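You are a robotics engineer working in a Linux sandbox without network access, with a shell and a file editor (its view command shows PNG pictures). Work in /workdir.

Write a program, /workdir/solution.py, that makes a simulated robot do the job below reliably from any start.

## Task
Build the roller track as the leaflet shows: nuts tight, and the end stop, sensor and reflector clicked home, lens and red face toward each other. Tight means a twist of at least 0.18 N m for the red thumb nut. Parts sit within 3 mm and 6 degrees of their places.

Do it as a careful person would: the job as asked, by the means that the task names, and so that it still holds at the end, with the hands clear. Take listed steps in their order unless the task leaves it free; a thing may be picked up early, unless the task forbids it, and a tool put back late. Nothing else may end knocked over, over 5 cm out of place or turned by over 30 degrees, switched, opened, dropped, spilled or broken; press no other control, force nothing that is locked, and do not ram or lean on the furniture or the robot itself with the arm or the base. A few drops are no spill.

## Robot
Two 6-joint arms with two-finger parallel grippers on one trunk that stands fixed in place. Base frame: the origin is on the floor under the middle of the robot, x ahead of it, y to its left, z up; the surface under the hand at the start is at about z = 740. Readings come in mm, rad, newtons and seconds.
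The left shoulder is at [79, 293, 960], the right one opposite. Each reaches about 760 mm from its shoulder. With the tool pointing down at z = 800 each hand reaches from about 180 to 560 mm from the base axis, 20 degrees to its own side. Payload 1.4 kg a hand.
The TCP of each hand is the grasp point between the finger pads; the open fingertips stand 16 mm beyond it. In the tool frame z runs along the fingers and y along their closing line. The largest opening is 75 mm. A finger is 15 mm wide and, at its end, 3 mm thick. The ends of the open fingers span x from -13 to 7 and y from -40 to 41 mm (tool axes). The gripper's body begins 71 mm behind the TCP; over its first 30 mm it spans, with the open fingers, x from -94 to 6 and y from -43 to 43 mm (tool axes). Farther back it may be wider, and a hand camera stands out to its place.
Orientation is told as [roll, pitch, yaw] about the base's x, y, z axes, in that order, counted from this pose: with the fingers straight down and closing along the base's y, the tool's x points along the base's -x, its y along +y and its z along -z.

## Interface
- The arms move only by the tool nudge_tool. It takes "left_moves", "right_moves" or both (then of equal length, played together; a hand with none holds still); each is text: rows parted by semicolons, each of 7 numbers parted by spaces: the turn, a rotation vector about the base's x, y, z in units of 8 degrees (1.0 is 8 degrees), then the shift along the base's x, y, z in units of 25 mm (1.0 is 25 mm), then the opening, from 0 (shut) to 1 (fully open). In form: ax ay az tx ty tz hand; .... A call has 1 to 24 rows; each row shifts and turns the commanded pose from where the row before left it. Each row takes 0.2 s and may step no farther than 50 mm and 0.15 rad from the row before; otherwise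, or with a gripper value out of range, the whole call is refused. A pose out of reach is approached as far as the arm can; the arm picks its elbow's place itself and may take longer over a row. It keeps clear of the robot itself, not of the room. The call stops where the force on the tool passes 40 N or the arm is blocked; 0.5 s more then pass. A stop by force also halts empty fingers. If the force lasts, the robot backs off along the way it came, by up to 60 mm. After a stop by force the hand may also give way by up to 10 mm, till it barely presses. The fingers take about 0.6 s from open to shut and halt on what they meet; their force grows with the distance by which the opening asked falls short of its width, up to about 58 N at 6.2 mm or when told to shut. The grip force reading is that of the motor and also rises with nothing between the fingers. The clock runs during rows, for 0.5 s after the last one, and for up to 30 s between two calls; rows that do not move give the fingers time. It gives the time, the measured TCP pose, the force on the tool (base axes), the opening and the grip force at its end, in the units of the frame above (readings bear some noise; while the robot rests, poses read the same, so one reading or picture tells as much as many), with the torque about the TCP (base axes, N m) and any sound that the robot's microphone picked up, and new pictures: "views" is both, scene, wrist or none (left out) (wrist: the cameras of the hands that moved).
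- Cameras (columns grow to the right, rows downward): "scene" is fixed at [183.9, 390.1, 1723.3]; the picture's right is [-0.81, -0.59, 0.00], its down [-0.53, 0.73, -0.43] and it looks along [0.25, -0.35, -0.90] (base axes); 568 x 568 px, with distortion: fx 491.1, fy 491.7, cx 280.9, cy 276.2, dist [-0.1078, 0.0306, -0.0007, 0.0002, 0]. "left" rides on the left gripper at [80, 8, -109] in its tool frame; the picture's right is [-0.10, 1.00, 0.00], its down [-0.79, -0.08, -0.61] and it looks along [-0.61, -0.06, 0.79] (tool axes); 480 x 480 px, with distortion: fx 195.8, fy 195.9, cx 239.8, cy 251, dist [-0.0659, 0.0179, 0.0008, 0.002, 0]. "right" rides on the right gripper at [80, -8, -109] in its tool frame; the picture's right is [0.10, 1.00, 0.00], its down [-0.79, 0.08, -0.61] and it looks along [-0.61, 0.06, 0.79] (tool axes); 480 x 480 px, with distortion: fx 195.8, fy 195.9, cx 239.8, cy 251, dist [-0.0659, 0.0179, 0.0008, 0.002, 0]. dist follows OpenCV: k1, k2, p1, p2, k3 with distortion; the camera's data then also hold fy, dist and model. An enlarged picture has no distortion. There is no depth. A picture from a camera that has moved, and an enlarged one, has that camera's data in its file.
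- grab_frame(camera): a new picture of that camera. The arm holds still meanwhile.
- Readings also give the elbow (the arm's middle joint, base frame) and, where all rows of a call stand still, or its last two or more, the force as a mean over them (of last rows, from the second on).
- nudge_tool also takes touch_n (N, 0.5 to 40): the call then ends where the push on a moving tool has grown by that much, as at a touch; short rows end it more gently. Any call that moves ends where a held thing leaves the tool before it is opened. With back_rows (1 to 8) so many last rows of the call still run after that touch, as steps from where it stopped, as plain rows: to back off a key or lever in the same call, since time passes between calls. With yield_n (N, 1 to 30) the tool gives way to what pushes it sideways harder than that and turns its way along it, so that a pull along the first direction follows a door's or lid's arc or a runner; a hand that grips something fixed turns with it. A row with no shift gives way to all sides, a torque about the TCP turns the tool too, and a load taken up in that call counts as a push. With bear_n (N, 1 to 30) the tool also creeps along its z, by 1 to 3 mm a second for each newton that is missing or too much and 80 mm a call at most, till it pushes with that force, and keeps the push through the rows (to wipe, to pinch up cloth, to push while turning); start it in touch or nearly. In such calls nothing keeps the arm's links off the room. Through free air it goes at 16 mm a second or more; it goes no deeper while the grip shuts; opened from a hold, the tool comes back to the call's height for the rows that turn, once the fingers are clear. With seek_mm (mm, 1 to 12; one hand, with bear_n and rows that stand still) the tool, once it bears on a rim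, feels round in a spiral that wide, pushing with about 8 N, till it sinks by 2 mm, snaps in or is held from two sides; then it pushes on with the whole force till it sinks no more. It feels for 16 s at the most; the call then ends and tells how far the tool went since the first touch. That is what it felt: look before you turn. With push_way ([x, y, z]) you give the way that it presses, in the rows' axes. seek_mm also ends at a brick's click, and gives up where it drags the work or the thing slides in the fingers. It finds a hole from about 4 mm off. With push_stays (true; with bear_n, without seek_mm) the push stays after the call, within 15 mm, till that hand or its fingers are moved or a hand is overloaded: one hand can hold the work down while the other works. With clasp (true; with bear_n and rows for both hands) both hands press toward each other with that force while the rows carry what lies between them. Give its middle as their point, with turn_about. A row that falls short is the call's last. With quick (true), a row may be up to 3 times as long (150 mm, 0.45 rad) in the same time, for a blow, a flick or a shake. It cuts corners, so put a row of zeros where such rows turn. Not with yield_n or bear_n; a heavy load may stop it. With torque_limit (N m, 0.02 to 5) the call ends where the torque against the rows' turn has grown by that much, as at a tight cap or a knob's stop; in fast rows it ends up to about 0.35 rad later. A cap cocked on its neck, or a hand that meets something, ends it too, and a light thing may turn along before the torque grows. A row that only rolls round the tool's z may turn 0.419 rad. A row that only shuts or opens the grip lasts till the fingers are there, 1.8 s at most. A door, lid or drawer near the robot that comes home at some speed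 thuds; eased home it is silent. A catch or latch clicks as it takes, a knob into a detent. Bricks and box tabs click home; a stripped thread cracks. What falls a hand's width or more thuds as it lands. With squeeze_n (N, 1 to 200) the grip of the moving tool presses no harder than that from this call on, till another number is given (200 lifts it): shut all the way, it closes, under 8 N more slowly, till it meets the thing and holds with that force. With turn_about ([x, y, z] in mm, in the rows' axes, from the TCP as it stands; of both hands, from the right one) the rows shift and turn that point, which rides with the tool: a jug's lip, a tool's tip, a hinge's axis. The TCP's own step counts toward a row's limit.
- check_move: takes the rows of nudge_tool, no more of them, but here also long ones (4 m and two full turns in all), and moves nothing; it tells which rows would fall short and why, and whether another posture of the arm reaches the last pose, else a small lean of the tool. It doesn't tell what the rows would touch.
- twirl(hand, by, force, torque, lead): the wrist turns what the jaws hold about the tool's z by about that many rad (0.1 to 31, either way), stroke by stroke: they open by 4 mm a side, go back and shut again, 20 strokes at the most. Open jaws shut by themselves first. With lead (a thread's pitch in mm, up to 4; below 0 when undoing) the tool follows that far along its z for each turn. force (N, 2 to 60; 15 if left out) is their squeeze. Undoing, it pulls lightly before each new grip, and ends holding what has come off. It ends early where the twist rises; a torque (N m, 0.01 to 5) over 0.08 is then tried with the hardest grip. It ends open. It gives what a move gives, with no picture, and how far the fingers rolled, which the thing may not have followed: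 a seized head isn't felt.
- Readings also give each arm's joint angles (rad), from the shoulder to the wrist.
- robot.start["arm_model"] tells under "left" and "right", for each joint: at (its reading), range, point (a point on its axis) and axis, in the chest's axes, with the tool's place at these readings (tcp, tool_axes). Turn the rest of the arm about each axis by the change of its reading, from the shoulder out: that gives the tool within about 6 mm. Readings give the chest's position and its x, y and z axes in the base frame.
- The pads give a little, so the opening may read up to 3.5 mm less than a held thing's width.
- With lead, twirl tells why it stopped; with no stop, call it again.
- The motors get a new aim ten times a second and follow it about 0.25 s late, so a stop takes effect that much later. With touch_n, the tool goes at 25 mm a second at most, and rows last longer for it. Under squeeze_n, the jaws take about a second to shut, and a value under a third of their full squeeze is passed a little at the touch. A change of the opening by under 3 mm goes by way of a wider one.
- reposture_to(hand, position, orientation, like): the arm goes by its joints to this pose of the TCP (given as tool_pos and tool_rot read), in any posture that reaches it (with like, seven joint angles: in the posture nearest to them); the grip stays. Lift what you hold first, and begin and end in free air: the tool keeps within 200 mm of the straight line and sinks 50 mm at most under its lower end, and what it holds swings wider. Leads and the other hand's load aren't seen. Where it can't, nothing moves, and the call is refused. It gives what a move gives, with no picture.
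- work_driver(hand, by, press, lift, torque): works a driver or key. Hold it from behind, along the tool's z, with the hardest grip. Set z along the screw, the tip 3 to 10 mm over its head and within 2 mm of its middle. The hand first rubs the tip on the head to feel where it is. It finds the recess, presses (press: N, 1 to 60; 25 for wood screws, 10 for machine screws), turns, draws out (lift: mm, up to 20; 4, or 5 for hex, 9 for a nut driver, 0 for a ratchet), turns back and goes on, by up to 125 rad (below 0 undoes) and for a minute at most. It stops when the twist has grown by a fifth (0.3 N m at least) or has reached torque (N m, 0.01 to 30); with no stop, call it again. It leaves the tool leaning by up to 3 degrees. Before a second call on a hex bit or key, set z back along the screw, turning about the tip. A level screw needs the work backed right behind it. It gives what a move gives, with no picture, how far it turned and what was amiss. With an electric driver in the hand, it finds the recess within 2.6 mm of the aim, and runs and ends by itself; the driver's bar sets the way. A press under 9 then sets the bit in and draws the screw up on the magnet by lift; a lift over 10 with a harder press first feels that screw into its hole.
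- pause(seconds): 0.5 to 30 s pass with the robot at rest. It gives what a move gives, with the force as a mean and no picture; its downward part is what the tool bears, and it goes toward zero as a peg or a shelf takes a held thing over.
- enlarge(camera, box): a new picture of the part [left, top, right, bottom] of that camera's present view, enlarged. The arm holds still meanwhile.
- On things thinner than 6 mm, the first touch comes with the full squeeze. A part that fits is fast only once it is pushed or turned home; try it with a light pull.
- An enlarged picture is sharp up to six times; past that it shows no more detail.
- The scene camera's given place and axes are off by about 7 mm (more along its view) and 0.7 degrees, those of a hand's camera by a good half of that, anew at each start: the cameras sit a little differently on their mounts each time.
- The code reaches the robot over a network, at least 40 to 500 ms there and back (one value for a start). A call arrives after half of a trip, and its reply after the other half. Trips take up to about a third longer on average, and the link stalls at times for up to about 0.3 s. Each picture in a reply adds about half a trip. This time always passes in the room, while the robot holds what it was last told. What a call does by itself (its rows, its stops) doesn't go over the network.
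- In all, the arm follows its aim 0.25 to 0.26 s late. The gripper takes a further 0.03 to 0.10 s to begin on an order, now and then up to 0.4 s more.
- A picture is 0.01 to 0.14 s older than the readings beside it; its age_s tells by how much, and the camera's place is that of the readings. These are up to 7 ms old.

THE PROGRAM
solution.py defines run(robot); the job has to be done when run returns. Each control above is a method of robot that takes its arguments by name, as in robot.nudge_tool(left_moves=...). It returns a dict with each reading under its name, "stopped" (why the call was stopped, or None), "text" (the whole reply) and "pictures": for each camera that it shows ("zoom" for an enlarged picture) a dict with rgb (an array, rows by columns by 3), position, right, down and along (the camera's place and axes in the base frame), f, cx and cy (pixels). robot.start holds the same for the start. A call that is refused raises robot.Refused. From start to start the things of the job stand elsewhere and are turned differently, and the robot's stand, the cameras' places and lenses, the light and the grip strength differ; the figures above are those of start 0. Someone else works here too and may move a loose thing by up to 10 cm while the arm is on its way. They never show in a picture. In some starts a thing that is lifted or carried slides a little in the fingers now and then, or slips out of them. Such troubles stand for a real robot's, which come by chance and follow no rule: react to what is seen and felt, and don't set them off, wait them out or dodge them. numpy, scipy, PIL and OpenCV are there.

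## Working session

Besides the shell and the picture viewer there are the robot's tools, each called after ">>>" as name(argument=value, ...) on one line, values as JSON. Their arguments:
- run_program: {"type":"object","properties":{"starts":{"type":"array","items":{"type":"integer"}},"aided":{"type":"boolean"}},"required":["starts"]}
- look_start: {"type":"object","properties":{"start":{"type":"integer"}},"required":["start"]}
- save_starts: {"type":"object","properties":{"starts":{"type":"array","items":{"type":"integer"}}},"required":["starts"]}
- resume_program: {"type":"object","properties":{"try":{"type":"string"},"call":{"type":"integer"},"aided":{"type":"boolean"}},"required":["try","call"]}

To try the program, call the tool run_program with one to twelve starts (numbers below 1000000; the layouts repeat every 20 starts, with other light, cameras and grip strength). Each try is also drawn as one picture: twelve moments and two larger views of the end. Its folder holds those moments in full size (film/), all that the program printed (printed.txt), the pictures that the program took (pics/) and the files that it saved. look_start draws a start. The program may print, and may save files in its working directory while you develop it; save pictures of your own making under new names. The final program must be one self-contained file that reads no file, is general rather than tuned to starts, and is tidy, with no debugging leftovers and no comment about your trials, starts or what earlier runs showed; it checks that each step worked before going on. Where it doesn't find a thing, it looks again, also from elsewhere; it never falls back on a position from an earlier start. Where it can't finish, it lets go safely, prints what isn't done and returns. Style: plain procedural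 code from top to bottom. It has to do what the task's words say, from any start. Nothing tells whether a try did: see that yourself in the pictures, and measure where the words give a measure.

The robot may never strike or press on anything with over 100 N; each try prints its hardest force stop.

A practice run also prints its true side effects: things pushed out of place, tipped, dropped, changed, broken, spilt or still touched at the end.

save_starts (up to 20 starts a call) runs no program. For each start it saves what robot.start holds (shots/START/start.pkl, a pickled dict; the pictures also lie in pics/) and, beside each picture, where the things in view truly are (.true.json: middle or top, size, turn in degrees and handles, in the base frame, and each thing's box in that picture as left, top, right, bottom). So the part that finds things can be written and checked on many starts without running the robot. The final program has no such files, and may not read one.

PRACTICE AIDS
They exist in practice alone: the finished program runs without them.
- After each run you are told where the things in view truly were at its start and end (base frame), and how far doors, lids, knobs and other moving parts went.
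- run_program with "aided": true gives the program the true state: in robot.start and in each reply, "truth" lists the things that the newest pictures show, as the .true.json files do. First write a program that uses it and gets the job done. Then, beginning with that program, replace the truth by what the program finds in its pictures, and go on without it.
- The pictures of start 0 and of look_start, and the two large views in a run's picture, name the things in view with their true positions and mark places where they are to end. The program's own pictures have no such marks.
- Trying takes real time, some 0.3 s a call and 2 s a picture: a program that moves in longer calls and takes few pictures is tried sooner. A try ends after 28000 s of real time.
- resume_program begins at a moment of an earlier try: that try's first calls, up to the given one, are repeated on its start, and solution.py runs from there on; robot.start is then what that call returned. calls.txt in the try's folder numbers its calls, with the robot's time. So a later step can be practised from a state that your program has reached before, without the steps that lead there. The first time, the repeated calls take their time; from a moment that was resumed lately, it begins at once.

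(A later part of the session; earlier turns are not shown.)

```bash
cd /workdir && cat src/f_motion.py src/z_dev.py
```

```text
# ---------------------------------------------------------------- moving

STICTION = np.array([5, 14, 10, 7, 8, 8]) * 1e-3
STIFFNESS = np.array([80, 80, 80, 10, 10, 10]) * 1e3
SCATTER = np.array([25, 40, 40, 30, 25, 30]) * 1e-4
JOINT_STEP = np.array([0.09, 0.08, 0.09, 0.12, 0.12, 0.4])
TRAVEL_HEIGHT = 125.0


class Trouble(Exception):
    """A step did not work out."""


def tool_pose(position, heading=0.0, pitch=0.0, roll=0.0):
    """Fingers down, then leaning forward by pitch, with forward turned to heading."""
    return shift(*position) @ rot_z(heading) @ rot_y(-pitch) @ rot_z(roll) @ TOOL_DOWN


def strain(hand, T):
    """How awkward a tool pose (or each of a stack) is for an arm: about 0 to 3, infinite where out of reach."""
    q = joints_for(hand, T) - arms[hand]['offsets']
    base, elbow, yaw = q[..., 0], q[..., 2], q[..., 4]
    spare = np.minimum(q - JOINT_LOW, JOINT_HIGH - q)[..., [1, 3, 4, 5]].min(-1)
    off_trunk = T[..., 0, 3] - 190 * T[..., 0, 2] - 235 + 0.6 * np.maximum(T[..., 2, 3] - 790, 0)
    cost = 2 * ramp(elbow, 1.1, 0.45) ** 2 + ramp(elbow, 2.2, 2.8) + ramp(spare, 0.3, 0.06) + 0.3 * np.abs(yaw - np.pi / 2)
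    cost = cost + ramp(base, 0.7, 1.25) + ramp(off_trunk, 35, 0)
    return np.where((elbow < 0.45) | (elbow > 2.8) | (spare < 0.06) | (np.abs(base) > 1.25) | (off_trunk < 0), np.inf, cost)


def toward_shoulder(hand, T):
    return unit(np.array([60, 300 * SIDE[hand], T[2, 3]]) - T[:3, 3])


def raised(hand, T, height):
    """The tool pose T lifted, and drawn in or leant as far as the arm's reach demands."""
    back = toward_shoulder(hand, T)
    for step in range(30):
        for lean in (0, 0.01 * step):
            pose = nudged(T, np.r_[height * UP + 5 * step * back, lean * np.cross(UP, back)])
            if strain(hand, pose) < 2.6 + 0.05 * step:
                return pose
    raise Trouble('there is no way up from here')


def line(hand, start, goal):
    """Joint angles along a straight line of the tool."""
    d = gap(goal, start)
    count = int(np.linalg.norm(d[:3]) / 8 + np.linalg.norm(d[3:]) / 0.05) + 1
    return [joints_for(hand, nudged(start, d * k / count)) for k in range(1, count + 1)]


def paced(hand, path, speed, rate):
    """The path from the present joints on, cut into rows that the arm can follow; speed and rate are in mm and rad a row."""
    corners = np.array([true_joints(hand), *path])
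    fine = np.vstack([np.linspace(a, b, int(np.abs(b - a).max() / 0.03) + 1, endpoint=False)
                      for a, b in zip(corners, corners[1:])] + [corners[-1]])
    poses = [forward(hand, q) for q in fine]
    steps = np.array([gap(b, a) for a, b in zip(poses, poses[1:])])
    slow = np.where(fine[1:, 2] < 0.9, 0.6, 1)
    cost = np.max([np.linalg.norm(steps[:, :3], axis=1) / speed, np.linalg.norm(steps[:, 3:], axis=1) / rate,
                   np.abs(np.diff(fine, axis=0) / JOINT_STEP).max(1) / slow], axis=0)
    clock = np.r_[0, np.cumsum(cost + 1e-9)]
    count = int(clock[-1]) + 1 + (clock[-1] > 0.5) + (clock[-1] > 3)
    shares = np.minimum(np.minimum(np.arange(1, count + 1) * 0.5, np.arange(count, 0, -1) * 0.4), 1)
    times = np.cumsum(shares) / shares.sum() * clock[-1]
    return np.stack([np.interp(times, clock, fine[:, j]) for j in range(6)], 1)


def weight_lead(hand, q):
    return arms[hand]['weight'] * jacobian(hand, q)[1][2] / STIFFNESS


def aims_for(hand, rows, push):
    """The commands that take the true joints through these rows, against stiction and backlash, and build up a push."""
    arm, aims = arms[hand], []
    moved_to, aim = true_joints(hand), arm['aim'] - arm['push']
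    for k, q in enumerate(rows, 1):
        moving = np.abs(q - moved_to) > 0.0006
        arm['way'] = np.where(moving, np.sign(q - moved_to), 0 if arm['loaded'] else arm['way'])
        fresh = q - arm['offsets'] - arm['wobble'] + arm['sag'] + weight_lead(hand, q)
        fresh += np.where(moving, arm['way'] * (arm['stick'] + arm['backlash']), arm['play'] * arm['backlash'])
        aim = np.where(moving | arm['loaded'], fresh, aim)
        moved_to, arm['loaded'] = np.where(moving, q, moved_to), False
        aims.append(aim + arm['push'] + (push - arm['push']) * k / len(rows))
    arm['push'] = push
    return aims


def rows_for(hand, aims, opening=None, quick=False):
    arm, rows = arms[hand], []
    opening = arm['opening'] if opening is None else opening
    for aim in aims:
        aim = np.clip(aim, JOINT_LOW + [0, 0, 0.12, 0, 0, 0], JOINT_HIGH)
        d = gap(forward(hand, aim), forward(hand, arm['aim']))
        parts = int(max(np.linalg.norm(d[:3]) / 49, np.linalg.norm(d[3:]) / (0.44 if quick else 0.148))) + 1
        rows += [np.r_[np.degrees(d[3:]) / 8 / parts, d[:3] / 25 / parts, opening / 75]] * parts
        arm['aim'] = aim
    return rows


def lose_aim(hand):
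    """The robot has shifted its command by itself; the next free move tells where to."""
    arm = arms[hand]
    arm.update(aim=arm['read'] + arm['sag'] + weight_lead(hand, arm['read']), push=np.zeros(6), astray=True)


def take_back(hand, rows):
    """These rows were not played after all."""
    T = forward(hand, arms[hand]['aim'])
    for row in rows[::-1]:
        T = nudged(T, -np.r_[25 * row[3:6], np.radians(8 * row[:3])])
    arms[hand].update(aim=joints_for(hand, T), astray=True, loaded=True)


def play(rows, **options):
    """Sends rows for one hand or both."""
    count = max(len(r) for r in rows.values())
    rows = {hand: r + [np.r_[np.zeros(6), r[-1][6]]] * (count - len(r)) for hand, r in rows.items()}
    for first in range(0, count, 24):
        texts = {hand + '_moves': ';'.join(' '.join(f'{v:.5f}' for v in row) for row in r[first:first + 24])
                 for hand, r in rows.items()}
        try:
            reply = take_readings(session['robot'].nudge_tool(**texts, **options))
        except session['robot'].Refused as refusal:
            for hand in rows:
                take_back(hand, rows[hand][first:])
            raise Trouble(f'a move was refused: {refusal}') from None
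        short = re.search(r'out of reach.*?row (\d+)', reply['text'])
        for hand in rows:
            arms[hand]['opening'] = 75 * rows[hand][0][6]
            if reply['stopped']:
                lose_aim(hand)
            elif short:
                take_back(hand, rows[hand][first + int(short[1]) - 1:])
        if short or reply['stopped']:
            raise Trouble('the arm did not get there: ' + (reply['stopped'] or short[0]))


def learn_lag(hand, before, goal):
    """Learns from an arrival in free air how far each joint stays behind its command."""
    arm = arms[hand]
    if arm['astray']:
        lose_aim(hand)
        arm.update(aim=arm['aim'] + arm['way'] * arm['stick'], astray=False)
        return
    short = np.clip(goal - true_joints(hand), -0.015, 0.015) * (np.abs(goal - before) > 0.0006)
    arm['sag'] = arm['sag'] + (0.25 + 0.4 * ramp(np.abs(goal - before).sum(), 0.1, 1)) * short
    arm['stick'] = np.clip(arm['stick'] + 0.15 * short * arm['way'], 0.3 * STICTION, 2.5 * STICTION)


def follow(paths, speed=36, opening=None, pushes=None, rate=0.11):
    """Takes hands along joint paths.  Where they touch something, pushes gives what each joint is to lead by."""
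    rows, before, quick = {}, {}, rate > 0.14
    for hand, path in paths.items():
        before[hand] = true_joints(hand)
        aims = aims_for(hand, paced(hand, path, speed, rate), pushes[hand] if pushes else np.zeros(6))
        rows[hand] = rows_for(hand, aims + aims[-1:], opening, quick)
        arms[hand]['loaded'] = bool(pushes)
    play(rows, **({'quick': True} if quick else {}))
    for hand, path in paths.items():
        note('arrive', hand, before[hand], path[-1], pushes)
        if not pushes:
            learn_lag(hand, before[hand], path[-1])


def push_for(hand, force, point=None):
    """What the joints have to lead by for the tool to push with this force at a point."""
    T, J = jacobian(hand, true_joints(hand))
    lever = np.zeros(3) if point is None else point - T[:3, 3]
    return J.T @ np.r_[force, np.cross(lever, force)] / STIFFNESS


def slide(hand, goal, speed=12, force=None, point=None):
    follow({hand: line(hand, where(hand), goal)}, speed, pushes=None if force is None else {hand: push_for(hand, force, point)})


def settle(hand, goal, points, tolerance, upright=0.4, tries=4):
    """Brings points that ride on the tool to where the tool pose goal has them.  Tells whether they are there.

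    A joint that breaks loose overshoots a little, so as few joints are moved as will do."""
    weights = np.r_[1, 1, upright, 25, 25, 25]
    for attempt in range(tries + 1):
        q = true_joints(hand)
        T, J = jacobian(hand, q)
        misses = np.array([weights * gap(goal @ shift(*point), T @ shift(*point)) for point in points])
        close = np.linalg.norm(misses, axis=1).max() < tolerance
        if close or attempt == tries:
            return close
        slopes, best = np.vstack([weights[:, None] * carried(J, T, T @ shift(*point)) for point in points]), np.inf
        for chosen in list(product((0, 1), repeat=6))[1:]:
            A = slopes * chosen
            step = np.linalg.solve(A.T @ A + 100 * np.eye(6), A.T @ misses.ravel())
            expected = np.sum((misses.ravel() - A @ step) ** 2) + np.sum((A * SCATTER) ** 2)
            if expected < best and np.abs(step) @ chosen > 0.0007:
                best, aim = expected, q + step
        follow({hand: [aim]}, 12)


def relax(hands):
    follow({hand: [true_joints(hand)] for hand in hands}, pushes={hand: np.zeros(6) for hand in hands})


def set_fingers(openings, **options):
    play({hand: rows_for(hand, [arms[hand]['aim']] * 2, opening) for hand, opening in openings.items()}, **options)


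def out_of(T, length):
    """The tool pose T drawn upward in the plane of the pads."""
    return shift(*length * unit(UP - T[2, 1] * T[:3, 1])) @ T


def at_travel_height(hand, T):
    points = [(0, 0, 18), (95, 0, -94), (95, 0, -124)]
    if arms[hand]['holds']:
        points = np.vstack([points, apply(relative(arms[hand]['holds'], hand), frames[arms[hand]['holds']]['model']['points'])])
    return raised(hand, T, max(0, TABLE + TRAVEL_HEIGHT - apply(T, points)[:, 2].min()))


def route(hand, goal):
    """A path to a tool pose: straight if that is close by, else up, across and down."""
    now = where(hand)
    d = gap(goal, now)
    if np.linalg.norm(d[:2]) < 25 and np.abs(joints_for(hand, goal) - true_joints(hand))[4:].max() < 0.25:
        return line(hand, now, goal)
    top = at_travel_height(hand, goal)
    return line(hand, now, at_travel_height(hand, now)) + [joints_for(hand, top)] + line(hand, top, goal)


def rest_pose(hand):
    return tool_pose((300, 450 * SIDE[hand], 960), 20 * SIDE[hand], 10)


def stand_aside(hand):
    if np.linalg.norm(gap(rest_pose(hand), where(hand))[:3]) > 40:
        follow({hand: route(hand, rest_pose(hand))})


def other(hand):
    return HANDS[hand == 'left']


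def travel(hand, goal, opening=None):
    stand_aside(other(hand))
    follow({hand: route(hand, goal)}, opening=opening)


import pickle, time, traceback, os
np.set_printoptions(precision=2, suppress=True, linewidth=200)
DEV = {'calls': 0, 'log': [], 'time': 0, 'pics': 0, 'last': None, 'out': None, 'rec': [], 'moved': 0, 'fits': [], 'usual': set()}
def say(*a):
    line = f"{DEV['calls']:4d} {DEV['time']:6.1f} " + ' '.join(str(x) for x in a)
    if DEV['out']: DEV['out'].write(line + '\n'); DEV['out'].flush()
def dev_overlay(view, name, fit):
    if DEV['last'] is None or DEV['last'][0] is not view:
        dev_flush()
        DEV['last'] = [view, cv2.resize(view['rgb'].astype(np.uint8)[..., ::-1], (720, 720), interpolation=cv2.INTER_CUBIC), DEV['pics']]
        DEV['pics'] += 1
    im, k = DEV['last'][1], 720 / view['size'][0]
    if name in frames and frames[name]['model']:
        pts = edge_samples(view, frames[name]['model'], fit['pose'], surroundings(view, name), 6)[0]
        for x, y in np.round((project(view, apply(fit['pose'], pts)) + .5) * k - .5).astype(int):
            if 0 <= x < 720 and 0 <= y < 720: im[y:y + 2, x:x + 2] = (0, 255, 0) if fit['share'] >= 0.6 and fit['support'] >= 0.3 else (255, 0, 255)
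    return DEV['last'][2]
def dev_flush():
    if DEV['last'] is not None:
        os.makedirs('ov', exist_ok=True); cv2.imwrite(f"ov/{DEV['last'][2]:04d}.jpg", DEV['last'][1], [cv2.IMWRITE_JPEG_QUALITY, 85])
def note(kind, *a):
    if not DEV['out'] or kind == 'map': return
    if kind == 'fit':
        view, name, fit = a
        if 'fitted' in session:
            say('  fit', name, 'ov%d' % dev_overlay(view, name, fit), 'share %.2f sup %.2f n %d surprise %.1f slack %d' % (fit['share'], fit['support'], fit['count'], fit['surprise'], fit['slack']))
    elif kind == 'arrive':
        hand, before, goal, pushes = a; arm = arms[hand]
        DEV['log'].append((DEV['calls'], hand, before, goal, true_joints(hand), arm['aim'].copy(), arm['read'].copy(), arm['way'].copy(), bool(pushes)))
        say('  arrive', hand[0], 'push' if pushes else 'free', 'move', np.round(gap(forward(hand, goal), forward(hand, before))[:3]), 'off', gap(where(hand), forward(hand, goal))[:3], 'dq', np.round(1000 * (true_joints(hand) - goal)).astype(int), 'F', arm['force'])
    elif kind == 'held': say(kind, a[0], a[1][:3, 3], np.round(Rotation.from_matrix(a[1][:3, :3]).as_euler('xyz', degrees=True), 1))
    elif kind == 'candidate': say(kind, a[0], '%.2f' % a[1], a[2][:2, 3], np.array(a[3]))
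    else: say(kind, *[np.round(x, 2).tolist() if isinstance(x, np.ndarray) else x for x in a])
def checkpoint(label):
    if DEV['out']:
        say('CHECKPOINT', label, 'resume at', DEV['moved']); os.makedirs('ck', exist_ok=True)
        slim = {k: {**f, 'model': (f['model'] if k == 'table' else bool(f['model']))} for k, f in frames.items()}
        pickle.dump((slim, arms, {k: v for k, v in session.items() if k != 'robot'}, DEV['moved']), open(f"ck/{DEV['moved']}.pkl", 'wb'))
def dev_load(robot):
    import glob
    q = np.r_[read_joints(robot.start, 'left'), read_joints(robot.start, 'right')]
    def far(path):
        a = pickle.load(open(path, 'rb'))[1]
        return np.abs(np.r_[a['left']['read'], a['right']['read']] - q).max()
    path = min(sorted(glob.glob('/workdir/runs/*/ck/*.pkl'), reverse=True), key=lambda p: round(far(p), 5))
    f, a, s, calls = pickle.load(open(path, 'rb'))
    frames.clear(); frames.update({k: {**v, 'model': v['model'] if k == 'table' else MODELS[kind_of(k)] if v['model'] else None} for k, v in f.items()})
    arms.update(a); session.update({'turned': {}, **s}); DEV['calls'] = DEV['moved'] = calls; DEV['path'] = path
    say('LOADED', path, far(path))
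class Counted:
    def __init__(s, robot): s.robot, s.start, s.Refused = robot, robot.start, robot.Refused
    def __getattr__(s, k):
        def f(**kw):
            r = getattr(s.robot, k)(**kw); DEV['calls'] += 1; DEV['time'] = r.get('time_s', DEV['time'])
            if 'time_s' in r and 'left_tool_pos' in r: DEV['moved'] = DEV['calls']
            DEV['rec'].append((DEV['calls'], k, kw, {a: b for a, b in r.items() if a != 'pictures'}))
            extra = [l for l in r['text'].split('\n') if l.strip() and not l.startswith(('left_', 'right_', 'chest', 'time_s')) and 'joints allow a turn' not in l]
            if k not in ('grab_frame', 'enlarge') and (k != 'nudge_tool' or set(kw) - {'left_moves', 'right_moves', 'quick', 'squeeze_n'} or not set(extra) <= DEV['usual']):
                say('CALL', k, {a: b if 'moves' not in a else b.count(';') + 1 for a, b in kw.items()}, '->', r['stopped'], '|', ' / '.join(extra)[:600], [x for x in r if not x.startswith(('left_', 'right_', 'chest')) and 'joints allow' not in x and x not in ('time_s', 'text', 'stopped', 'pictures')])
            return r
        return f
_fit_model = fit_model
def fit_model(view, model, guess, spread, others):
    fit = _fit_model(view, model, guess, spread, others)
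    if DEV['out'] and DEV['calls'] > 21:
        key = lambda m: next((k for k, v in MODELS.items() if v is m), m)
        DEV['fits'].append((DEV['calls'], view['hand'], session['casts'][view['hand']], key(model), guess, spread.astype(np.float32), [(key(m), T.astype(np.float32)) for m, T in others], {k: v for k, v in fit.items() if k != 'information'}))
    return fit
def dev_run(robot, main, resume=None):
    DEV['out'] = open('log.txt', 'w'); t = time.time()
    robot = Counted(robot)
    try:
        if resume:
            dev_load(robot); session['robot'] = robot
        main(robot)
    except Exception:
        say(traceback.format_exc()); print(traceback.format_exc()[-150:])
    dev_flush(); pickle.dump(DEV['log'], open('arrive.pkl', 'wb')); pickle.dump(DEV['rec'], open('rec.pkl', 'wb')); pickle.dump(DEV['fits'], open('fits.pkl', 'wb')); print('real %.0f s' % (time.time() - t))
```

```bash
cd /workdir && cat src/g_survey.py src/h_plan.py
```

```text
# ---------------------------------------------------------------- finding things

MAP_X, MAP_Y, MAP_CELL = np.arange(240, 1000, 2.5), np.arange(-760, 760, 2.5), 2.5
SURVEY = ((372, 270, 1075, 0, 20, 0), (400, 190, 980, -40, 5, -25), (450, 170, 920, -5, 30, -50), (350, 180, 930, -25, 30, 25),
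          (480, 290, 960, -25, 0, -70), (460, 380, 980, -10, 25, 30), (380, 440, 990, 5, 15, -15))


# For each kind: the colours and the height of its top, that top's size, and the turns to try.
KINDS = {'plate': ((GREY,), 12, (339, 215), (0, 180)),
         'holder': ((WOOD,), 6, (190, 70), (0, 180)),
         'cradle': ((WOOD, ORANGE, GREY), 20, (256, 124), (0,)),
         'rail': ((BLUE,), 22, (280, 18), (0,)),
         'strip': ((YELLOW,), 8, (280, 17), (0,)),
         'nut': ((RED,), 10, (24, 24), (0,)),
         'steel': ((GREY,), 9, (104, 16), (0,)),
         'orange': ((ORANGE,), 9, (104, 18), (0,)),
         'stop': ((BLACK,), 50, (50, 10), (0,)),
         'reflector': ((BLACK, RED), 66, (23, 12), (0, 180)),
         'sensor': ((YELLOW,), 66, (22, 22), (0, 30, 60))}
ROLLERS = ('steel', 'orange')
MODELS = {'plate': plate_model(), 'holder': holder_model(), 'cradle': cradle_model(), 'rail': rail_model(),
          'strip': strip_model(), 'nut': nut_model(), 'sensor': sensor_model(), 'stop': stop_model(),
          'reflector': reflector_model(), 'steel': roller_model(GREY), 'orange': roller_model(ORANGE)}
LOOSE = ('rail 1', 'rail 2', 'strip 1', 'strip 2', 'sensor', 'nut 1', 'nut 2', 'nut 3', 'nut 4')


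def kind_of(name):
    return name.split()[0]


def riders(name):
    return [thing for thing in things() if frames[thing]['parent'] == name]


def unhidden(view):
    """A mask of the pixels that no arm hides."""
    if 'unhidden' not in view:
        grid = np.stack(np.meshgrid(*(np.arange(2, size, 5) for size in view['size'])), -1)
        hidden = cast_rays(rays(view, grid).reshape(-1, 3), view['bodies'])[3].reshape(grid.shape[:2]) >= 0
        view['unhidden'] = cv2.resize(1 - cv2.dilate(hidden.astype(np.uint8), np.ones((3, 3))), tuple(view['size'].tolist()))
    return view['unhidden']


def unexplained(view, colours):
    """A mask of the pixels that show neither an arm nor a known thing of these colours."""
    mask = unhidden(view).copy()
    for thing in things():
        pixels = pixels_of(view, thing, frames[thing]['model']['points'][::3])
        sought = frames[thing]['parent'] in ('cradle', 'holder') and not frames[frames[thing]['parent']]['model']
        if len(pixels) and frames[thing]['model']['colours'] & set(colours) and not sought:
            outline = cv2.convexHull(np.round(pixels).astype(np.int32))
            cv2.fillConvexPoly(mask, outline, 0)
            cv2.polylines(mask, [outline], True, 0, 5)
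    return mask.astype(np.float32)


def top_view(views, colours, height):
    """A map of how much the views agree to see these colours at a height above the table."""
    cells = np.stack([*np.meshgrid(MAP_X[::4], MAP_Y[::4], indexing='ij'), np.zeros((len(MAP_X) // 4, len(MAP_Y) // 4))], -1)
    cells += (1.5 * MAP_CELL, 1.5 * MAP_CELL, where('table')[2, 3] + height)
    total, weights = 0, 0
    for view in views:
        camera = where(view['frame'])
        seen = apply(inverse(camera), cells)
        pixels = project(view, seen)
        usable = inside(view, pixels, 2) & (seen[..., 2] > 0.4 * np.linalg.norm(seen, axis=2))
        sharpness = ((camera[2, 3] - cells[..., 2]) / (seen ** 2).sum(2) * 300) ** 2
        weight = cv2.erode(usable.astype(np.uint8), np.ones((3, 3))) * np.minimum(sharpness, 0.6)
        weight, pixels = (cv2.resize(a.astype(np.float32), None, fx=4, fy=4) for a in (weight, pixels))
        weight = weight * lookup(unexplained(view, colours), pixels)
        total = total + weight * lookup(view['maps'][list(colours)].max(0), pixels)
        weights = weights + weight
    return total / (weights + 0.02)


def map_cells(T, length, width):
    """The cells of the map within a rectangle round the pose T."""
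    x, y = MAP_X[:, None] - T[0, 3], MAP_Y[None] - T[1, 3]
    return (np.abs(x * T[0, 0] + y * T[1, 0]) < length / 2) & (np.abs(x * T[0, 1] + y * T[1, 1]) < width / 2)


def best_rectangle(image, length, width, rim):
    """The score and pose of the rectangle that is fullest inside and emptiest round its rim."""
    best = 0.0, np.eye(4)
    half = int(np.hypot(length / 2 + rim, width / 2 + rim) / MAP_CELL) + 1
    x, y = MAP_CELL * np.mgrid[-half:half + 1, -half:half + 1]
    for yaw in np.arange(0, 180, 3 if length > 5 * width else 6 if length > width else 180):
        c, s = rot_z(yaw)[:2, 0]
        outside = np.maximum(np.abs(x * c + y * s) - length / 2, np.abs(y * c - x * s) - width / 2)
        core, ring = ramp(outside, 1.5, -1.5), (outside > 2) & (outside < rim)
        score = cv2.filter2D(image, -1, (core / core.sum() - ring / ring.sum()).astype(np.float32), borderType=cv2.BORDER_CONSTANT)
        i, j = np.unravel_index(score.argmax(), score.shape)
        if score[i, j] > best[0]:
            best = score[i, j], shift(MAP_X[i], MAP_Y[j]) @ rot_z(yaw)
    return best


def best_views(views, name, count):
    """Those views that show a thing largest."""
    points, sizes = frames[name]['model']['points'][::5], []
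    for view in views:
        pixels = pixels_of(view, name, points)
        pixels = pixels[inside(view, pixels)]
        shown = lookup(unhidden(view), pixels[None]).sum() / len(points) if len(pixels) else 0
        eye = where(view['frame'])[:3, 3] - where(name)[:3, 3]
        sizes.append(shown * eye[2] / (eye @ eye))
    return [views[k] for k in np.argsort(sizes)[::-1][:count] if sizes[k] > max(sizes) / count]


def agreement(views, names):
    """How much of the things' outlines their best views confirm."""
    fits = [try_fit(view, name) for name in names for view in best_views(views, name, 3)]
    return sum(fit['share'] * fit['count'] for fit in fits) / (5 + sum(fit['count'] for fit in fits))


def lay(name, pose):
    """Enters a thing as lying on the table, roughly at this pose."""
    put(name, 'table', pose, LYING, MODELS[kind_of(name)])
    if name == 'plate':
        doubt(name, (15, 15, 0, 0, 0, 0.06))
    if name == 'sensor':
        doubt(name, (0, 0, 3, 0, 0, 0.2))
    if name == 'holder' and 'stop' not in frames:
        put('stop', name, shift(65, 0, 6) @ rot_z(90), (0.5, 0.5, 0.3, 0.02, 0.02, 0.02), MODELS['stop'])
        put('reflector', name, shift(-70, 0, 6) @ rot_z(-90), (0.5, 0.5, 0.3, 0.02, 0.02, 0.04), MODELS['reflector'])


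def find(name, views, near=None):
    """Looks for a thing on the table, anywhere or near a place, and measures it in the views."""
    colours, height, (length, width), turns = KINDS[kind_of(name)]
    if name in frames:
        frames[name]['model'] = None
    image = top_view(views, colours, height)
    if near is not None:
        image *= map_cells(near, length + 260, length + 260)
    note('map', name, image)
    for _ in range(3):
        score, pose = best_rectangle(image, length, width, 8 + width / 6)
        if score < 0.15:
            break
        pose, scores = shift(0, 0, height * (kind_of(name) in ROLLERS)) @ pose, []
        for turn in turns:
            lay(name, pose @ rot_z(turn))
            scores.append(agreement(views, [name] + riders(name)))
        note('candidate', name, score, pose, scores)
        if max(scores) > 0.5:
            lay(name, pose @ rot_z(turns[np.argmax(scores)]))
            for thing in [name] + riders(name):
                for view in best_views(views, thing, 14 if thing == 'plate' else 6):
                    measure(view, thing, view['frame'])
            return True
        frames[name]['model'] = None
        image *= ~map_cells(pose, length, width + 10)
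    return False


def find_rollers(views):
    """Tells the rollers in the cradle by their colour."""
    orange = top_view(views, (ORANGE,), 22)
    poses = [shift(x, 0, 20.3) @ rot_z(90) for x in CRADLE_NOTCHES]
    order = np.argsort([-orange[map_cells(where('cradle') @ pose, 80, 10)].mean() for pose in poses])
    names = ['orange 1', 'orange 2'] + [f'steel {k}' for k in range(1, 6)]
    for name, notch in zip(names, order):
        put(name, 'cradle', poses[notch], (0.6, 2, 0.2, 0.003, 0.001, 0.01), MODELS[kind_of(name)])
    for name in names:
        for view in best_views(views, name, 2):
            measure(view, name, view['frame'])


def find_table(views):
    green = cv2.morphologyEx((top_view(views, (GREEN,), 0) > 0.6).astype(np.uint8), cv2.MORPH_OPEN, np.ones((7, 7)))
    outline = max(cv2.findContours(green, cv2.RETR_EXTERNAL, cv2.CHAIN_APPROX_SIMPLE)[0], key=cv2.contourArea)
    frames['table']['model'] = table_model(cv2.boxPoints(cv2.minAreaRect(outline))[:, ::-1] * MAP_CELL + (MAP_X[0], MAP_Y[0]))


def survey(hands=HANDS, aside=0):
    """Views of the whole table."""
    views = []
    for x, y, z, heading, pitch, roll in SURVEY:
        follow({hand: route(hand, tool_pose((x - aside, (y + aside) * SIDE[hand], z), heading * SIDE[hand], pitch + aside / 3,
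                                            roll * SIDE[hand])) for hand in hands})
        views += [snap(hand) for hand in hands]
    return views


def find_everything():
    for aside in (0, 30):
        views = survey(HANDS, aside)
        for view in views[:4]:
            measure_fingers(view)
        if 'plate' in things() or find('plate', views):
            find_table(views)
            for name in ('holder', 'cradle') + LOOSE:
                if name not in things() and find(name, views) and name == 'cradle':
                    find_rollers(views)
        missing = [name for name in ('plate', 'holder', 'cradle') + LOOSE if name not in things()]
        if not missing:
            return
    raise Trouble('not found: ' + ', '.join(missing))


# ---------------------------------------------------------------- planning grips and places

def clearance(model, points):
    """About the least distance from the points to a model; below zero inside it."""
    least = 1e3
    for solid in model['solids']:
        near = points[((points - solid['centre']) ** 2).sum(1) < (solid['reach'] + 45) ** 2]
        if len(near) and 'planes' in solid:
            least = min(least, (near @ solid['planes'][:, :3].T + solid['planes'][:, 3]).max(1).min())
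        elif len(near):
            along = (near - solid['centre']) @ solid['axis']
            out = np.linalg.norm(near - solid['centre'] - along[:, None] * solid['axis'], axis=1)
            least = min(least, np.maximum(np.abs(along) - solid['half'], out - solid['radius']).min())
    return least


def room(model, T, but=()):
    """How near a model at the pose T comes to each thing round it."""
    points, gaps = apply(T, model['points'][::4]), {}
    for name in things():
        if name not in but:
            pose, shape = where(name), frames[name]['model']
            theirs = apply(pose, shape['points'][::4])
            if np.all(theirs.min(0) < points.max(0) + 45) and np.all(theirs.max(0) > points.min(0) - 45):
                gaps[name] = min(clearance(shape, apply(inverse(pose), points)), clearance(model, apply(inverse(T), theirs)))
    return gaps


def hand_room(T, opening, but, lift=90):
    """How near the hand comes to each thing on its way down to the tool pose T."""
    model = gripper_model(opening)
    gaps = {'table': apply(T, model['points'])[:, 2].min() - where('table')[2, 3]}
    for height in np.arange(0, lift + 1, 30):
        for name, distance in room(model, out_of(T, height), but).items():
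            gaps[name] = min(distance, gaps.get(name, 1e3))
    return gaps


def make_grip(point, turn, pitch, back, width, final=False, cost=0.0, spare=6):
    """A way to hold a thing at a point of it, which lies by back beyond the TCP."""
    pose = shift(*point) @ rot_z(turn) @ rot_y(-pitch) @ TOOL_DOWN @ shift(0, 0, -back)
    return {'taken': pose, 'held': pose, 'pitch': pitch, 'width': width, 'opening': width + 2 * spare,
            'loose': width + 2 * spare, 'final': final, 'cost': cost + (pitch / 50) ** 2}


def bar_grips(height, back, offset):
    """Across a rail or strip; the final ones leave a hole in sight of the hand's camera."""
    grips = [make_grip((-offset * way, 0, height), 90 - 90 * way, pitch, back, 16, True) for way in (1, -1) for pitch in range(0, 41, 10)]
    return grips + [make_grip((x, 0, height), turn, pitch, back, 16, cost=0.5 + abs(x) / 40)
                    for x in (0, 30, -30, 60, -60) for turn in (0, 180) for pitch in (0, 15, 30, 40, 50)]


def rail_grips():
    """Rails that are too far to take across are fetched by a tooth, with the fingers in its notches."""
    return bar_grips(22, 6, 30) + [make_grip((x, 0, 32), turn, pitch, 13, 25.8, cost=1 + abs(x) / 40, spare=1.3)
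                                   for x in NOTCHES[1:] - 16 for turn in (90, -90) for pitch in (*range(0, 61, 5), 63, 66)]


def strip_grips():
    """A strip that is just too far is taken with the hand leaning a little; it turns flat to the pads."""
    grips = bar_grips(8, 12, 48)
    bases = [grip for grip in grips if grip['final'] and grip['pitch'] <= 20]
    bases += [make_grip((x, 0, 8), turn, pitch, 12, 16, cost=2) for x in (0, 90, -90) for turn in (0, 180) for pitch in (0, 15)]
    for grip, lean in product(bases, (-13, -7, 7, 13)):
        held = shift(0, 0, abs(lean) / 9) @ grip['held']
        grips.append({**grip, 'held': held, 'taken': shift(0, 0, 8) @ rot_x(lean) @ shift(0, 0, -8) @ held, 'opening': 25,
                      'cost': grip['cost'] + abs(lean) / 4})
    return grips


def nut_grips():
    return [make_grip((0, 0, 9.5), turn, pitch, 11, 25.4, pitch <= 30) for turn in range(0, 360, 15) for pitch in (0, 15, 30, 40, 47, 52)]


def roller_grips():
    """A roller is round, so the hand may lean aside by more when it sets it down than when it takes it."""
    grips = [make_grip((0, 0, 0), turn, pitch, 7, 18, True, spare=3.5) for turn in (0, 180) for pitch in (0, 10, 20, 30)]
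    return [{**grip, 'taken': rot_x(before) @ grip['held'], 'held': rot_x(after) @ grip['held'], 'loose': 22.5,
             'cost': grip['cost'] + (before / 25) ** 2 + (after / 30) ** 2}
            for grip in grips for before in (0, 15, -15) for after in range(-30, 31, 10)]


def post_grips(point, widths, skews=(0,)):
    """Round the head of a standing thing, whose widths across the ways of closing are given; it turns flat to the pads."""
    grips = [make_grip(point, turn, pitch, 6, width, pitch <= 30, spare=7) for turn, width in widths.items()
             for pitch in (0, 10, 20, 30, 45, 55, 65, 72)]
    return [{**grip, 'taken': rot_z(skew) @ grip['held'], 'opening': grip['opening'] + abs(skew) / 4, 'cost': grip['cost'] + abs(skew) / 10}
            for grip in grips for skew in skews]


GRIPS = {'rail': rail_grips(), 'strip': strip_grips(), 'nut': nut_grips(), 'steel': roller_grips(), 'orange': roller_grips(),
         'sensor': post_grips((-1, 0, 66), {0: 19.2, 180: 19.2, 90: 23, -90: 23}, (0, 15, -15, 30, -30)),
         'reflector': post_grips((0.5, 0, 68), {0: 22.8, 180: 22.8, 90: 10.7, -90: 10.7}),
         'stop': post_grips((0, 0, 48), {0: 8, 180: 8})}


def hold_costs(hand, poses, grips, how, lift=25):
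    """For each pose of a thing and each grip, how awkward it is to have the thing 'taken' or 'held' there and above."""
    tools = np.array(poses)[:, None] @ np.array([grip[how] for grip in grips])
    return np.maximum(strain(hand, tools), strain(hand, shift(0, 0, lift) @ tools)) + [grip['cost'] / 2 for grip in grips]


def holdable(name, pose, grip, how):
    return min(hand_room(pose @ grip[how], grip['opening' if how == 'taken' else 'loose'], [name]).values()) > 0.5


def holds(name, poses, grips, how, lift, most):
    """Ways to hold a thing at any of these poses, as (cost, hand, grip): the best first, and at most so many of a pitch."""
    options = []
    for hand in HANDS:
        costs = hold_costs(hand, poses, grips, how, lift)
        options += [(costs[:, k].min(), hand, grip, poses[costs[:, k].argmin()]) for k, grip in enumerate(grips)]
    found = []
    for cost, hand, grip, pose in sorted(options, key=lambda option: option[0]):
        alike = sum(option[1] == hand and option[2]['pitch'] == grip['pitch'] for option in found)
        if cost < np.inf and alike < most and holdable(name, pose, grip, how):
            found.append((cost, hand, grip))
    return found


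def final_grips(name):
    return [grip for grip in GRIPS[kind_of(name)] if grip['final']]


def direct_plan(name, endings, pose, limit=np.inf):
    """The hand and grip that take a thing from this pose straight to one of the endings, or None."""
    firsts = np.array([hold_costs(hand, [pose], [grip], 'taken')[0, 0] for _, hand, grip in endings])
    for k in np.argsort(firsts + [2 * ending[0] for ending in endings]):
        if firsts[k] < limit and holdable(name, pose, endings[k][2], 'taken'):
            return endings[k][1:]
    return None


def on_the_table(model, pose, margin=20):
    points = apply(inverse(where('table')) @ pose, model['points'][::4]) * (1, 1, 0) - (0, 0, 15)
    planes = frames['table']['model']['solids'][0]['planes']
    return (points @ planes[:, :3].T + planes[:, 3])[:, np.abs(planes[:, 2]) < 0.5].max() < -margin


def spots(name):
    """Poses in which a thing might be set down."""
    level, turns = where('table')[2, 3], range(0, 360, 15)
    level += 9 * (kind_of(name) in ROLLERS)
    poses = [shift(x, y, level) @ rot_z(turn) for x in range(310, 620, 20) for y in range(-560, 561, 20) for turn in turns]
    if kind_of(name) == 'rail':
        poses += [where('plate') @ shift(-5, y, PLATE_TOP) @ rot_z(turn) for y in (0, 15, -15) for turn in (0, 180)]
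    strips = [thing for thing in session['fitted'] if kind_of(thing) == 'strip']
    if kind_of(name) == 'nut' and len(strips) == 2:
        poses += [where(strip) @ shift(x, 0, STRIP_HEIGHT) @ rot_z(turn) for strip in strips for x in range(-80, 81, 20) for turn in turns]
    return np.array(poses)


def free_spot(name, pose, keep_out):
    """Whether a thing can lie at this pose, well clear of others and of the spaces keep_out."""
    model = frames[name]['model']
    if any(clearance(space, apply(pose, model['points'][::4])) < 30 for space in keep_out):
        return False
    if pose[2, 3] > where('table')[2, 3] + 10:
        return min(room(model, shift(0, 0, 20) @ pose, [name]).values(), default=1e3) > 12
    return on_the_table(model, pose) and min(room(model, pose, [name]).values(), default=1e3) > 22


def best_spot(name, beginnings, endings, keep_out=()):
    """The hand, grip and spot to set a thing down with one of the beginnings, so that one of the endings can take it up."""
    poses, firsts, seconds = spots(name), [], []
    for options, costs, how in ((beginnings, firsts, 'held'), (endings, seconds, 'taken')):
        costs += [cost + hold_costs(hand, poses, [grip], how)[:, 0] for cost, hand, grip in options]
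    firsts, seconds = np.array(firsts), np.array(seconds)
    totals = firsts.min(0) + seconds.min(0) + np.linalg.norm(poses[:, :3, 3] - where(name)[:3, 3], axis=1) / 400
    tested = {}
    for k in np.argsort(totals)[:np.isfinite(totals).sum()]:
        key = (*poses[k, :3, 3], round(yaw_of(poses[k])) % 180 if kind_of(name) in ('rail', 'strip') else 0)
        if key not in tested:
            tested[key] = free_spot(name, poses[k], keep_out)
        _, hand, grip = beginnings[firsts[:, k].argmin()]
        if tested[key] and holdable(name, poses[k], grip, 'held') and holdable(name, poses[k], endings[seconds[:, k].argmin()][2], 'taken'):
            return hand, grip, poses[k]
    return None


def swept(name, goal, margin=0):
    """A model, in the base frame, of the space that a thing passes through as it slides to the pose goal."""
    model, points = new_model(), frames[name]['model']['points']
    model['points'] = np.vstack([apply(T, points) for T in (where(name), goal)])
    outline = model['points'][ConvexHull(model['points'][:, :2]).vertices, :2]
    outline += margin * unit(outline - outline.mean(0))
    add_hull(model, [(x, y, TABLE + z) for x, y in outline for z in (-20, 100)], GREY)
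    return model


def movable(names):
    return all(name in LOOSE and name not in session['fitted'] for name in names)


def hindering(tool, name):
    """What shut fingertips at a thing would meet besides it."""
    return [thing for thing, distance in hand_room(tool, 0, [name], 30).items() if distance < (0.5 if thing == 'table' else 4)]


def drag_plans(name):
    """Ways to draw a far thing nearer with shut fingertips, the best first, as (hand, tool pose, way).

    A strip is hooked from behind.  A nut is pressed on its top, and so is a rail, which has to go aslant lest it tips."""
    pose, plans = where(name), []
    for hand in HANDS:
        inward = toward_shoulder(hand, pose)
        across = pose[:3, 1] * np.sign(pose[:3, 1] @ inward)
        if kind_of(name) == 'strip':
            ways, back, tip = [across], across, 6 * UP - 13 * across
        elif kind_of(name) == 'rail':
            ways, back, tip = [unit(across + 1.7 * sign * pose[:3, 0]) for sign in (1, -1)], inward, (RAIL_HEIGHT + 2) * UP - 4 * across + 12 * pose[:3, 0]
        else:
            ways, back, tip = [rot_z(turn)[:3, :3] @ inward for turn in range(-45, 46, 15)], inward, (NUT_HEIGHT + 2) * UP - 3 * inward
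        for roll in both(90):
            tools = [tool_pose(pose[:3, 3] + tip, np.degrees(np.arctan2(-back[1], -back[0])), pitch, roll) @ shift(0, 0, -16)
                     for pitch in range(8, 72, 3)]
            costs = strain(hand, np.array(tools)) + (np.arange(8, 72, 3) / 50) ** 2
            usable = [k for k in np.nonzero(costs < np.inf)[0][:7] if movable(hindering(tools[k], name))]
            for k in {*usable[:1], *sorted(usable, key=lambda k: costs[k])[:1]}:
                plans += [(costs[k] - 2 * way @ inward, hand, tools[k], way) for way in ways]
    return [plan[1:] for plan in sorted(plans, key=lambda plan: plan[0])]
```

```bash
cd /workdir && cat src/i_handle.py src/j_bring.py
```

```text
# ---------------------------------------------------------------- taking up and setting down

WEIGHTS = {'rail': 1.6, 'steel': 2.0, 'orange': 0.5, 'strip': 0.6, 'nut': 0.1, 'sensor': 0.2, 'reflector': 0.2, 'stop': 0.3}


def look(hand, *names):
    """Measures things with a hand's camera.  Tells whether the last one is as expected (None if out of sight)."""
    view = snap(hand)
    return [measure(view, name) for name in names][-1]


def landmarks():
    return ['plate'] + [name for name in session['fitted'] if kind_of(name) in ('rail', 'strip')]


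def face_forward(hand, name):
    """Finds which way the sensor's lens or the reflector's red face looks."""
    view = zoom(snap(hand), name, frames[name]['model']['points'])
    start, parent, scores = frames[name]['pose'], frames[name]['parent'], {}
    for turn in range(0, 360, 30) if view else ():
        put(name, parent, start @ rot_z(turn), (2, 2, 1, 0.01, 0.01, 0.15))
        fit = try_fit(view, name)
        scores[turn] = likeness(view, frames[name]['model'], fit['pose']) + 0.2 * fit['share']
    note('facing', name, {k: round(float(v), 2) for k, v in scores.items()})
    put(name, parent, start @ rot_z(max(scores, key=scores.get, default=0)), (2, 2, 1, 0.01, 0.01, 0.15))
    if not (view and measure(view, name)):
        raise Trouble(f'the {name} cannot be made out')
    session['faced'].add(name)
    if abs(yaw_of(inverse(start) @ frames[name]['pose'])) > 12:
        raise Trouble(f'the {name} faces another way')


def find_again(hand, name):
    """Looks for a thing that is not where it was: from here, from higher up, then over the whole table."""
    last = where(name)
    session['faced'].discard(name)
    views = [snap(hand)]
    follow({hand: line(hand, where(hand), raised(hand, where(hand), 70))})
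    views.append(snap(hand))
    if not (find(name, views, last) or find(name, survey([hand])) or find(name, survey())):
        raise Trouble(f'the {name} is lost')


def check_place(hand, name):
    """Makes sure that a thing, or at least the stand that it is in, is where it was."""
    stand, view = frames[name]['parent'], snap(hand)
    stands = stand != 'table' and measure(view, stand)
    if not measure(view, name, slacks=() if stands and stand != 'plate' else (4, 10)) and not stands:
        find_again(hand, name if stand == 'table' else stand)
        raise Trouble(f'the {name} had moved')


def fingertips(T):
    return apply(T, [(x, 0, 16) for x in (-5.3, 5.7)])


def carry(hand, name):
    """From now on the hand holds this thing, or none."""
    arms[hand].update(holds=name, weight=WEIGHTS[kind_of(name)] if name else 0.0, loaded=True)


def take_up(hand, name, grip):
    """Takes a thing up and measures how it sits in the fingers."""
    def goal(height):
        return out_of(where(name) @ grip['taken'], height)

    over = apply(where(name), frames[name]['model']['points'])[:, 2].max() + 5 - fingertips(goal(0))[:, 2].min()
    leeway = (grip['opening'] - grip['width']) / 2
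    note('take', hand, name, {k: v for k, v in grip.items() if k not in ('taken', 'held')}, where(name)[:3, 3], strain(hand, goal(0)))
    travel(hand, raised(hand, goal(over), 35), grip['opening'])
    check_place(hand, name)
    if name in ('sensor', 'reflector') and name not in session['faced']:
        face_forward(hand, name)
    slide(hand, goal(over))
    check_place(hand, name)
    settle(hand, goal(over), [(0, 0, 12)], max(0.9, leeway / 3))
    slide(hand, goal(0), 8)
    settle(hand, goal(0), [(0, 0, 12)], 1.5, upright=1, tries=3)
    note('miss', name, gap(inverse(goal(0)) @ where(hand), np.eye(4)))
    set_fingers({hand: 0}, squeeze_n=200)
    note('width', name, arms[hand]['width'])
    if not -5 < arms[hand]['width'] - grip['width'] < 4:
        set_fingers({hand: grip['opening']})
        slide(hand, raised(hand, goal(over), 20))
        if not look(hand, name):
            find_again(hand, name)
        raise Trouble(f'the fingers missed the {name}')
    in_stand = frames[name]['parent'] != 'table'
    tie(name, hand)
    frames[name]['pose'] = inverse(grip['held']) @ grip['taken'] @ frames[name]['pose']
    confine(name, inverse(grip['held']), (1, 0, 1, 0, 1, 0))
    doubt(name, (0.4, 0.3, 0.4, 0.012, 0.015, 0.008))
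    carry(hand, name)
    arms[hand]['grip'] = grip
    if in_stand:
        slide(hand, shift(0, 0, 14) @ where(hand), 5)
    slide(hand, raised(hand, where(hand), 25), 8)
    look_at_held(hand)


def has_slipped_out(hand):
    return arms[hand]['width'] < arms[hand]['grip']['width'] - 5


def look_at_held(hand, *others):
    """Measures other things and then the held thing, which may have slid."""
    name, view = arms[hand]['holds'], snap(hand)
    if has_slipped_out(hand):
        raise Trouble(f'the {name} has slipped out')
    for thing in others:
        measure(view, thing)
    doubt(name, 0.15 * SLIDING)
    measure(view, name)
    note('held', name, relative(name, hand))


def tool_for(hand, pose, height=0):
    """The tool's pose that has the held thing so high over this pose."""
    return shift(0, 0, height) @ pose @ inverse(relative(arms[hand]['holds'], hand))


def let_go(hand, parent):
    name = arms[hand]['holds']
    carry(hand, None)
    relax([hand])
    tie(name, parent)
    set_fingers({hand: arms[hand]['grip']['loose']})
    doubt(name, (1, 1, 1, 0.01, 0.01, 0.01))
    clear = out_of(where(hand), 20)
    follow({hand: line(hand, where(hand), clear) + line(hand, clear, raised(hand, clear, 25))}, 10)


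def set_down(hand, pose):
    name = arms[hand]['holds']
    note('park', name, pose[:3, 3], yaw_of(pose))
    on_plate = pose[2, 3] > where('table')[2, 3] + 10
    place = inverse(where('plate')) @ pose
    travel(hand, raised(hand, tool_for(hand, pose), 30))
    look_at_held(hand, *landmarks())
    if on_plate:
        line_up(hand, place, [(0, 0, 0)], 5, 1.8)
        pose = where('plate') @ place
    else:
        slide(hand, tool_for(hand, pose, 5))
    slide(hand, tool_for(hand, pose), 4, force=-2 * UP)
    note('landed', name, gap(where(name), pose))
    let_go(hand, 'table')
    lay(name, inverse(where('table')) @ pose)
    if not look(hand, name):
        find_again(hand, name)


def misses(name, place, points):
    """How far points of a thing are from where they belong, in the plate's axes."""
    return apply(relative(name, 'plate'), points) - apply(place, points)


def line_up(hand, place, points, height, tolerance):
    """Holds the thing so high over its place on the plate that the points are over theirs."""
    name = arms[hand]['holds']
    for _ in range(4):
        goal = tool_for(hand, where('plate') @ place, height)
        if np.linalg.norm(gap(goal, where(hand))[:3]) > 6:
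            slide(hand, goal)
        settle(hand, goal, apply(relative(name, hand), points), tolerance, tries=3)
        look_at_held(hand, *landmarks())
        miss = misses(name, place, points) - height * UP
        note('line', name, height, miss)
        if np.linalg.norm(miss * (1, 1, 0.3), axis=1).max() < 1.3 * tolerance:
            return


def drag(hand, name, tool, way, length):
    """Draws a thing a stroke nearer, with the shut fingertips behind it or on top of it."""
    touch = inverse(where(name)) @ tool
    note('drag', hand, name, where(name)[:3, 3], way, length, np.degrees(np.arccos(-tool[2, 2])), strain(hand, tool))

    def goal(height):
        return shift(0, 0, height) @ where(name) @ touch

    travel(hand, raised(hand, goal(0), 45), 0)
    check_place(hand, name)
    slide(hand, goal(14))
    check_place(hand, name)
    settle(hand, goal(14), [(0, 0, 16)], 1.8)
    force = -UP * {'strip': 0.5 + 2 * (tool[2, 2] > -0.75), 'nut': 2.5, 'rail': 5}[kind_of(name)]
    slide(hand, goal(0), 5, force)
    note('touch', name, gap(where(hand), goal(0)), arms[hand]['force'])
    slide(hand, shift(*length * way) @ goal(0), 7, force - 0.4 * force[2] * way)
    moved = (where(hand) - goal(0))[:3, 3] @ way
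    relax([hand])
    slide(hand, raised(hand, where(hand), 40))
    lay(name, shift(*moved * way) @ frames[name]['pose'])
    doubt(name, (5, 5, 0, 0, 0, 0.05))
    if not look(hand, name):
        find_again(hand, name)
    note('dragged', name, moved, where(name)[:3, 3], yaw_of(where(name)))


# ---------------------------------------------------------------- bringing things within reach

STUDS = [(x, y) for x in both(STUD_X) for y in (STUD_Y, -STUD_Y)]
STUD_REACH, PLATE_FARTHEST = 510.0, 445.0
EASY = 1.6


def reach_of(hand, point):
    return np.hypot(point[0] - 60, point[1] - 300 * SIDE[hand])


def reach_to(point):
    return min(reach_of(hand, point) for hand in HANDS)


def any_final_grip(name):
    return [(0, hand, grip) for hand in HANDS for grip in final_grips(name)]


def in_the_way(name, goal):
    """The things that a thing would meet on its way over the table to the pose goal."""
    before = room(frames[name]['model'], where(name), [name])
    return [thing for thing, distance in room(swept(name, goal), np.eye(4), [name]).items()
            if distance < min(14, before.get(thing, 1e3) - 1)]


def draw_nearer(name, endings, keep_out):
    """One step toward drawing a far thing in: a stroke, or clearing its way.  Tells whether there was any."""
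    @lru_cache
    def far_enough(*way):
        return next((k for k in (20, 40, 60) if direct_plan(name, endings, shift(*(k - 8) * np.array(way)) @ where(name), EASY)), 80)

    for clearing, (hand, tool, way) in product((False, True), drag_plans(name)):
        enough = far_enough(*way)
        for length in range(enough, 19, -20):
            obstacles = in_the_way(name, shift(*length * way) @ where(name))
            obstacles += [thing for k in (0, length / 2, length + 5) for thing in hindering(shift(*k * way) @ tool, name)]
            if not obstacles and (clearing or length >= min(enough, 40)):
                drag(hand, name, tool, way, length)
                return True
            if clearing and movable(obstacles):
                move_on(obstacles[0], any_final_grip(obstacles[0]), [swept(name, shift(*200 * way) @ where(name)), *keep_out])
                return True
    return False


def move_on(name, endings, keep_out=()):
    """Brings a thing a step nearer to where one of the endings can take it up, and out of the spaces keep_out."""
    beginnings = holds(name, [where(name)], GRIPS[kind_of(name)], 'taken', 20, 2)
    far = not beginnings or beginnings[0][0] > EASY + 0.5
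    if far and kind_of(name) in ('strip', 'nut', 'rail') and len(keep_out) < 3 and draw_nearer(name, endings, keep_out):
        return
    plan = beginnings and (best_spot(name, beginnings, endings, keep_out) or best_spot(name, beginnings, any_final_grip(name), keep_out))
    if plan:
        hand, grip, spot = plan
        take_up(hand, name, grip)
        set_down(hand, spot)
        return
    near = {thing: distance for thing, distance in room(frames[name]['model'], where(name), [name]).items() if movable([thing])}
    if not near or len(keep_out) > 2 or min(near.values()) > 45:
        raise Trouble(f'there is no way to fetch the {name}')
    neighbour = min(near, key=near.get)
    move_on(neighbour, any_final_grip(neighbour), [swept(name, where(name), 30), *keep_out])


def fetch(name, places, lift):
    """Takes a thing up so that it can go to one of its places on the plate; returns the hand."""
    for hand in HANDS:
        if arms[hand]['holds'] == name:
            return hand
    for _ in range(12):
        endings = holds(name, [where('plate') @ place for place in places], final_grips(name), 'held', lift, 30)
        if not endings:
            raise Trouble(f'the place of the {name} is out of reach')
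        plan = direct_plan(name, endings, where(name), EASY)
        if not plan and kind_of(name) == 'strip' and draw_nearer(name, endings, ()):
            continue
        plan = plan or direct_plan(name, endings, where(name))
        if plan:
            take_up(plan[0], name, plan[1])
            return plan[0]
        move_on(name, endings)
    raise Trouble(f'the {name} does not come within reach')


def plate_goal():
    """The first place on the plate's way toward the robot where the hands reach all of it."""
    for pull in range(0, 260, 5):
        goal = shift(-pull, 0, 0) @ where('plate')
        if goal[0, 3] < PLATE_FARTHEST and max(reach_to(apply(goal, (*stud, 0))) for stud in STUDS) < STUD_REACH:
            break
    return goal


def stud_grip(hand, poses):
    """The tool's pose in the plate's frame that best holds a near stud with the plate at these poses."""
    options = [make_grip((-SIDE[hand] * STUD_X, -STUD_Y, 48), 90, pitch, 6, 6) for pitch in range(0, 50, 5)]
    return options[np.minimum(hold_costs(hand, poses, options, 'taken'), 9).sum(0).argmin()]['taken']


def draw_plate(goal):
    """Draws the plate over the table by its two near studs."""
    start = where('plate')
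    way = unit((goal - start)[:3, 3] * (1, 1, 0))
    grips = {hand: stud_grip(hand, [start]) for hand in HANDS}
    for height in (70, 35, 0):
        follow({hand: route(hand, shift(0, 0, height) @ where('plate') @ grips[hand]) for hand in HANDS}, 36 if height > 50 else 12, 26)
        if not all([look(hand, 'plate') for hand in HANDS]):
            find_again('right', 'plate')
            raise Trouble('the plate had moved')
    set_fingers({hand: 0 for hand in HANDS}, squeeze_n=200)
    forces = {hand: 8.0 for hand in HANDS}
    for _ in range(12):
        now = where('plate')
        left = gap(goal, now) * (1, 1, 0, 0, 0, 1)
        note('plate', left, forces)
        if left[:3] @ way < 8:
            break
        aim = nudged(now, left * min(1, 40 / np.linalg.norm(left[:2])))
        held = {hand: relative(hand, 'plate') for hand in HANDS}
        goals = {hand: aim @ stud_grip(hand, [now, aim, shift(*70 * way) @ aim]) for hand in HANDS}
        follow({hand: line(hand, where(hand), goals[hand]) for hand in HANDS}, 6,
               pushes={hand: push_for(hand, forces[hand] * way) for hand in HANDS})
        forces = {hand: np.clip(forces[hand] + 0.12 * (goals[hand] - where(hand))[:3, 3] @ way, 3, 22) for hand in HANDS}
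        moved = np.mean([apply(where(hand), (0, 0, 6)) - apply(now @ held[hand], (0, 0, 6)) for hand in HANDS], axis=0)
        lay('plate', shift(*moved[:2]) @ frames['plate']['pose'])
        for hand in HANDS:
            look(hand, 'plate')
    relax(HANDS)
    set_fingers({hand: 26 for hand in HANDS})
    relax(HANDS)
    follow({hand: line(hand, where(hand), raised(hand, where(hand), 70)) for hand in HANDS}, 12)
    lay('plate', frames['plate']['pose'])
    doubt('plate', (0, 0, 0.4, 0, 0.004, 0))
    for hand in HANDS:
        look(hand, 'plate')


def bring_plate():
    goal = plate_goal()
    for _ in range(12):
        obstacles = [name for name in in_the_way('plate', goal) if name in LOOSE]
        if not obstacles:
            break
        move_on(obstacles[0], any_final_grip(obstacles[0]), [swept('plate', goal)])
    if np.linalg.norm(gap(goal, where('plate'))[:2]) > 12:
        draw_plate(goal)
    if np.linalg.norm(gap(plate_goal(), where('plate'))[:2]) > 15:
        raise Trouble('the plate is still too far away')
```

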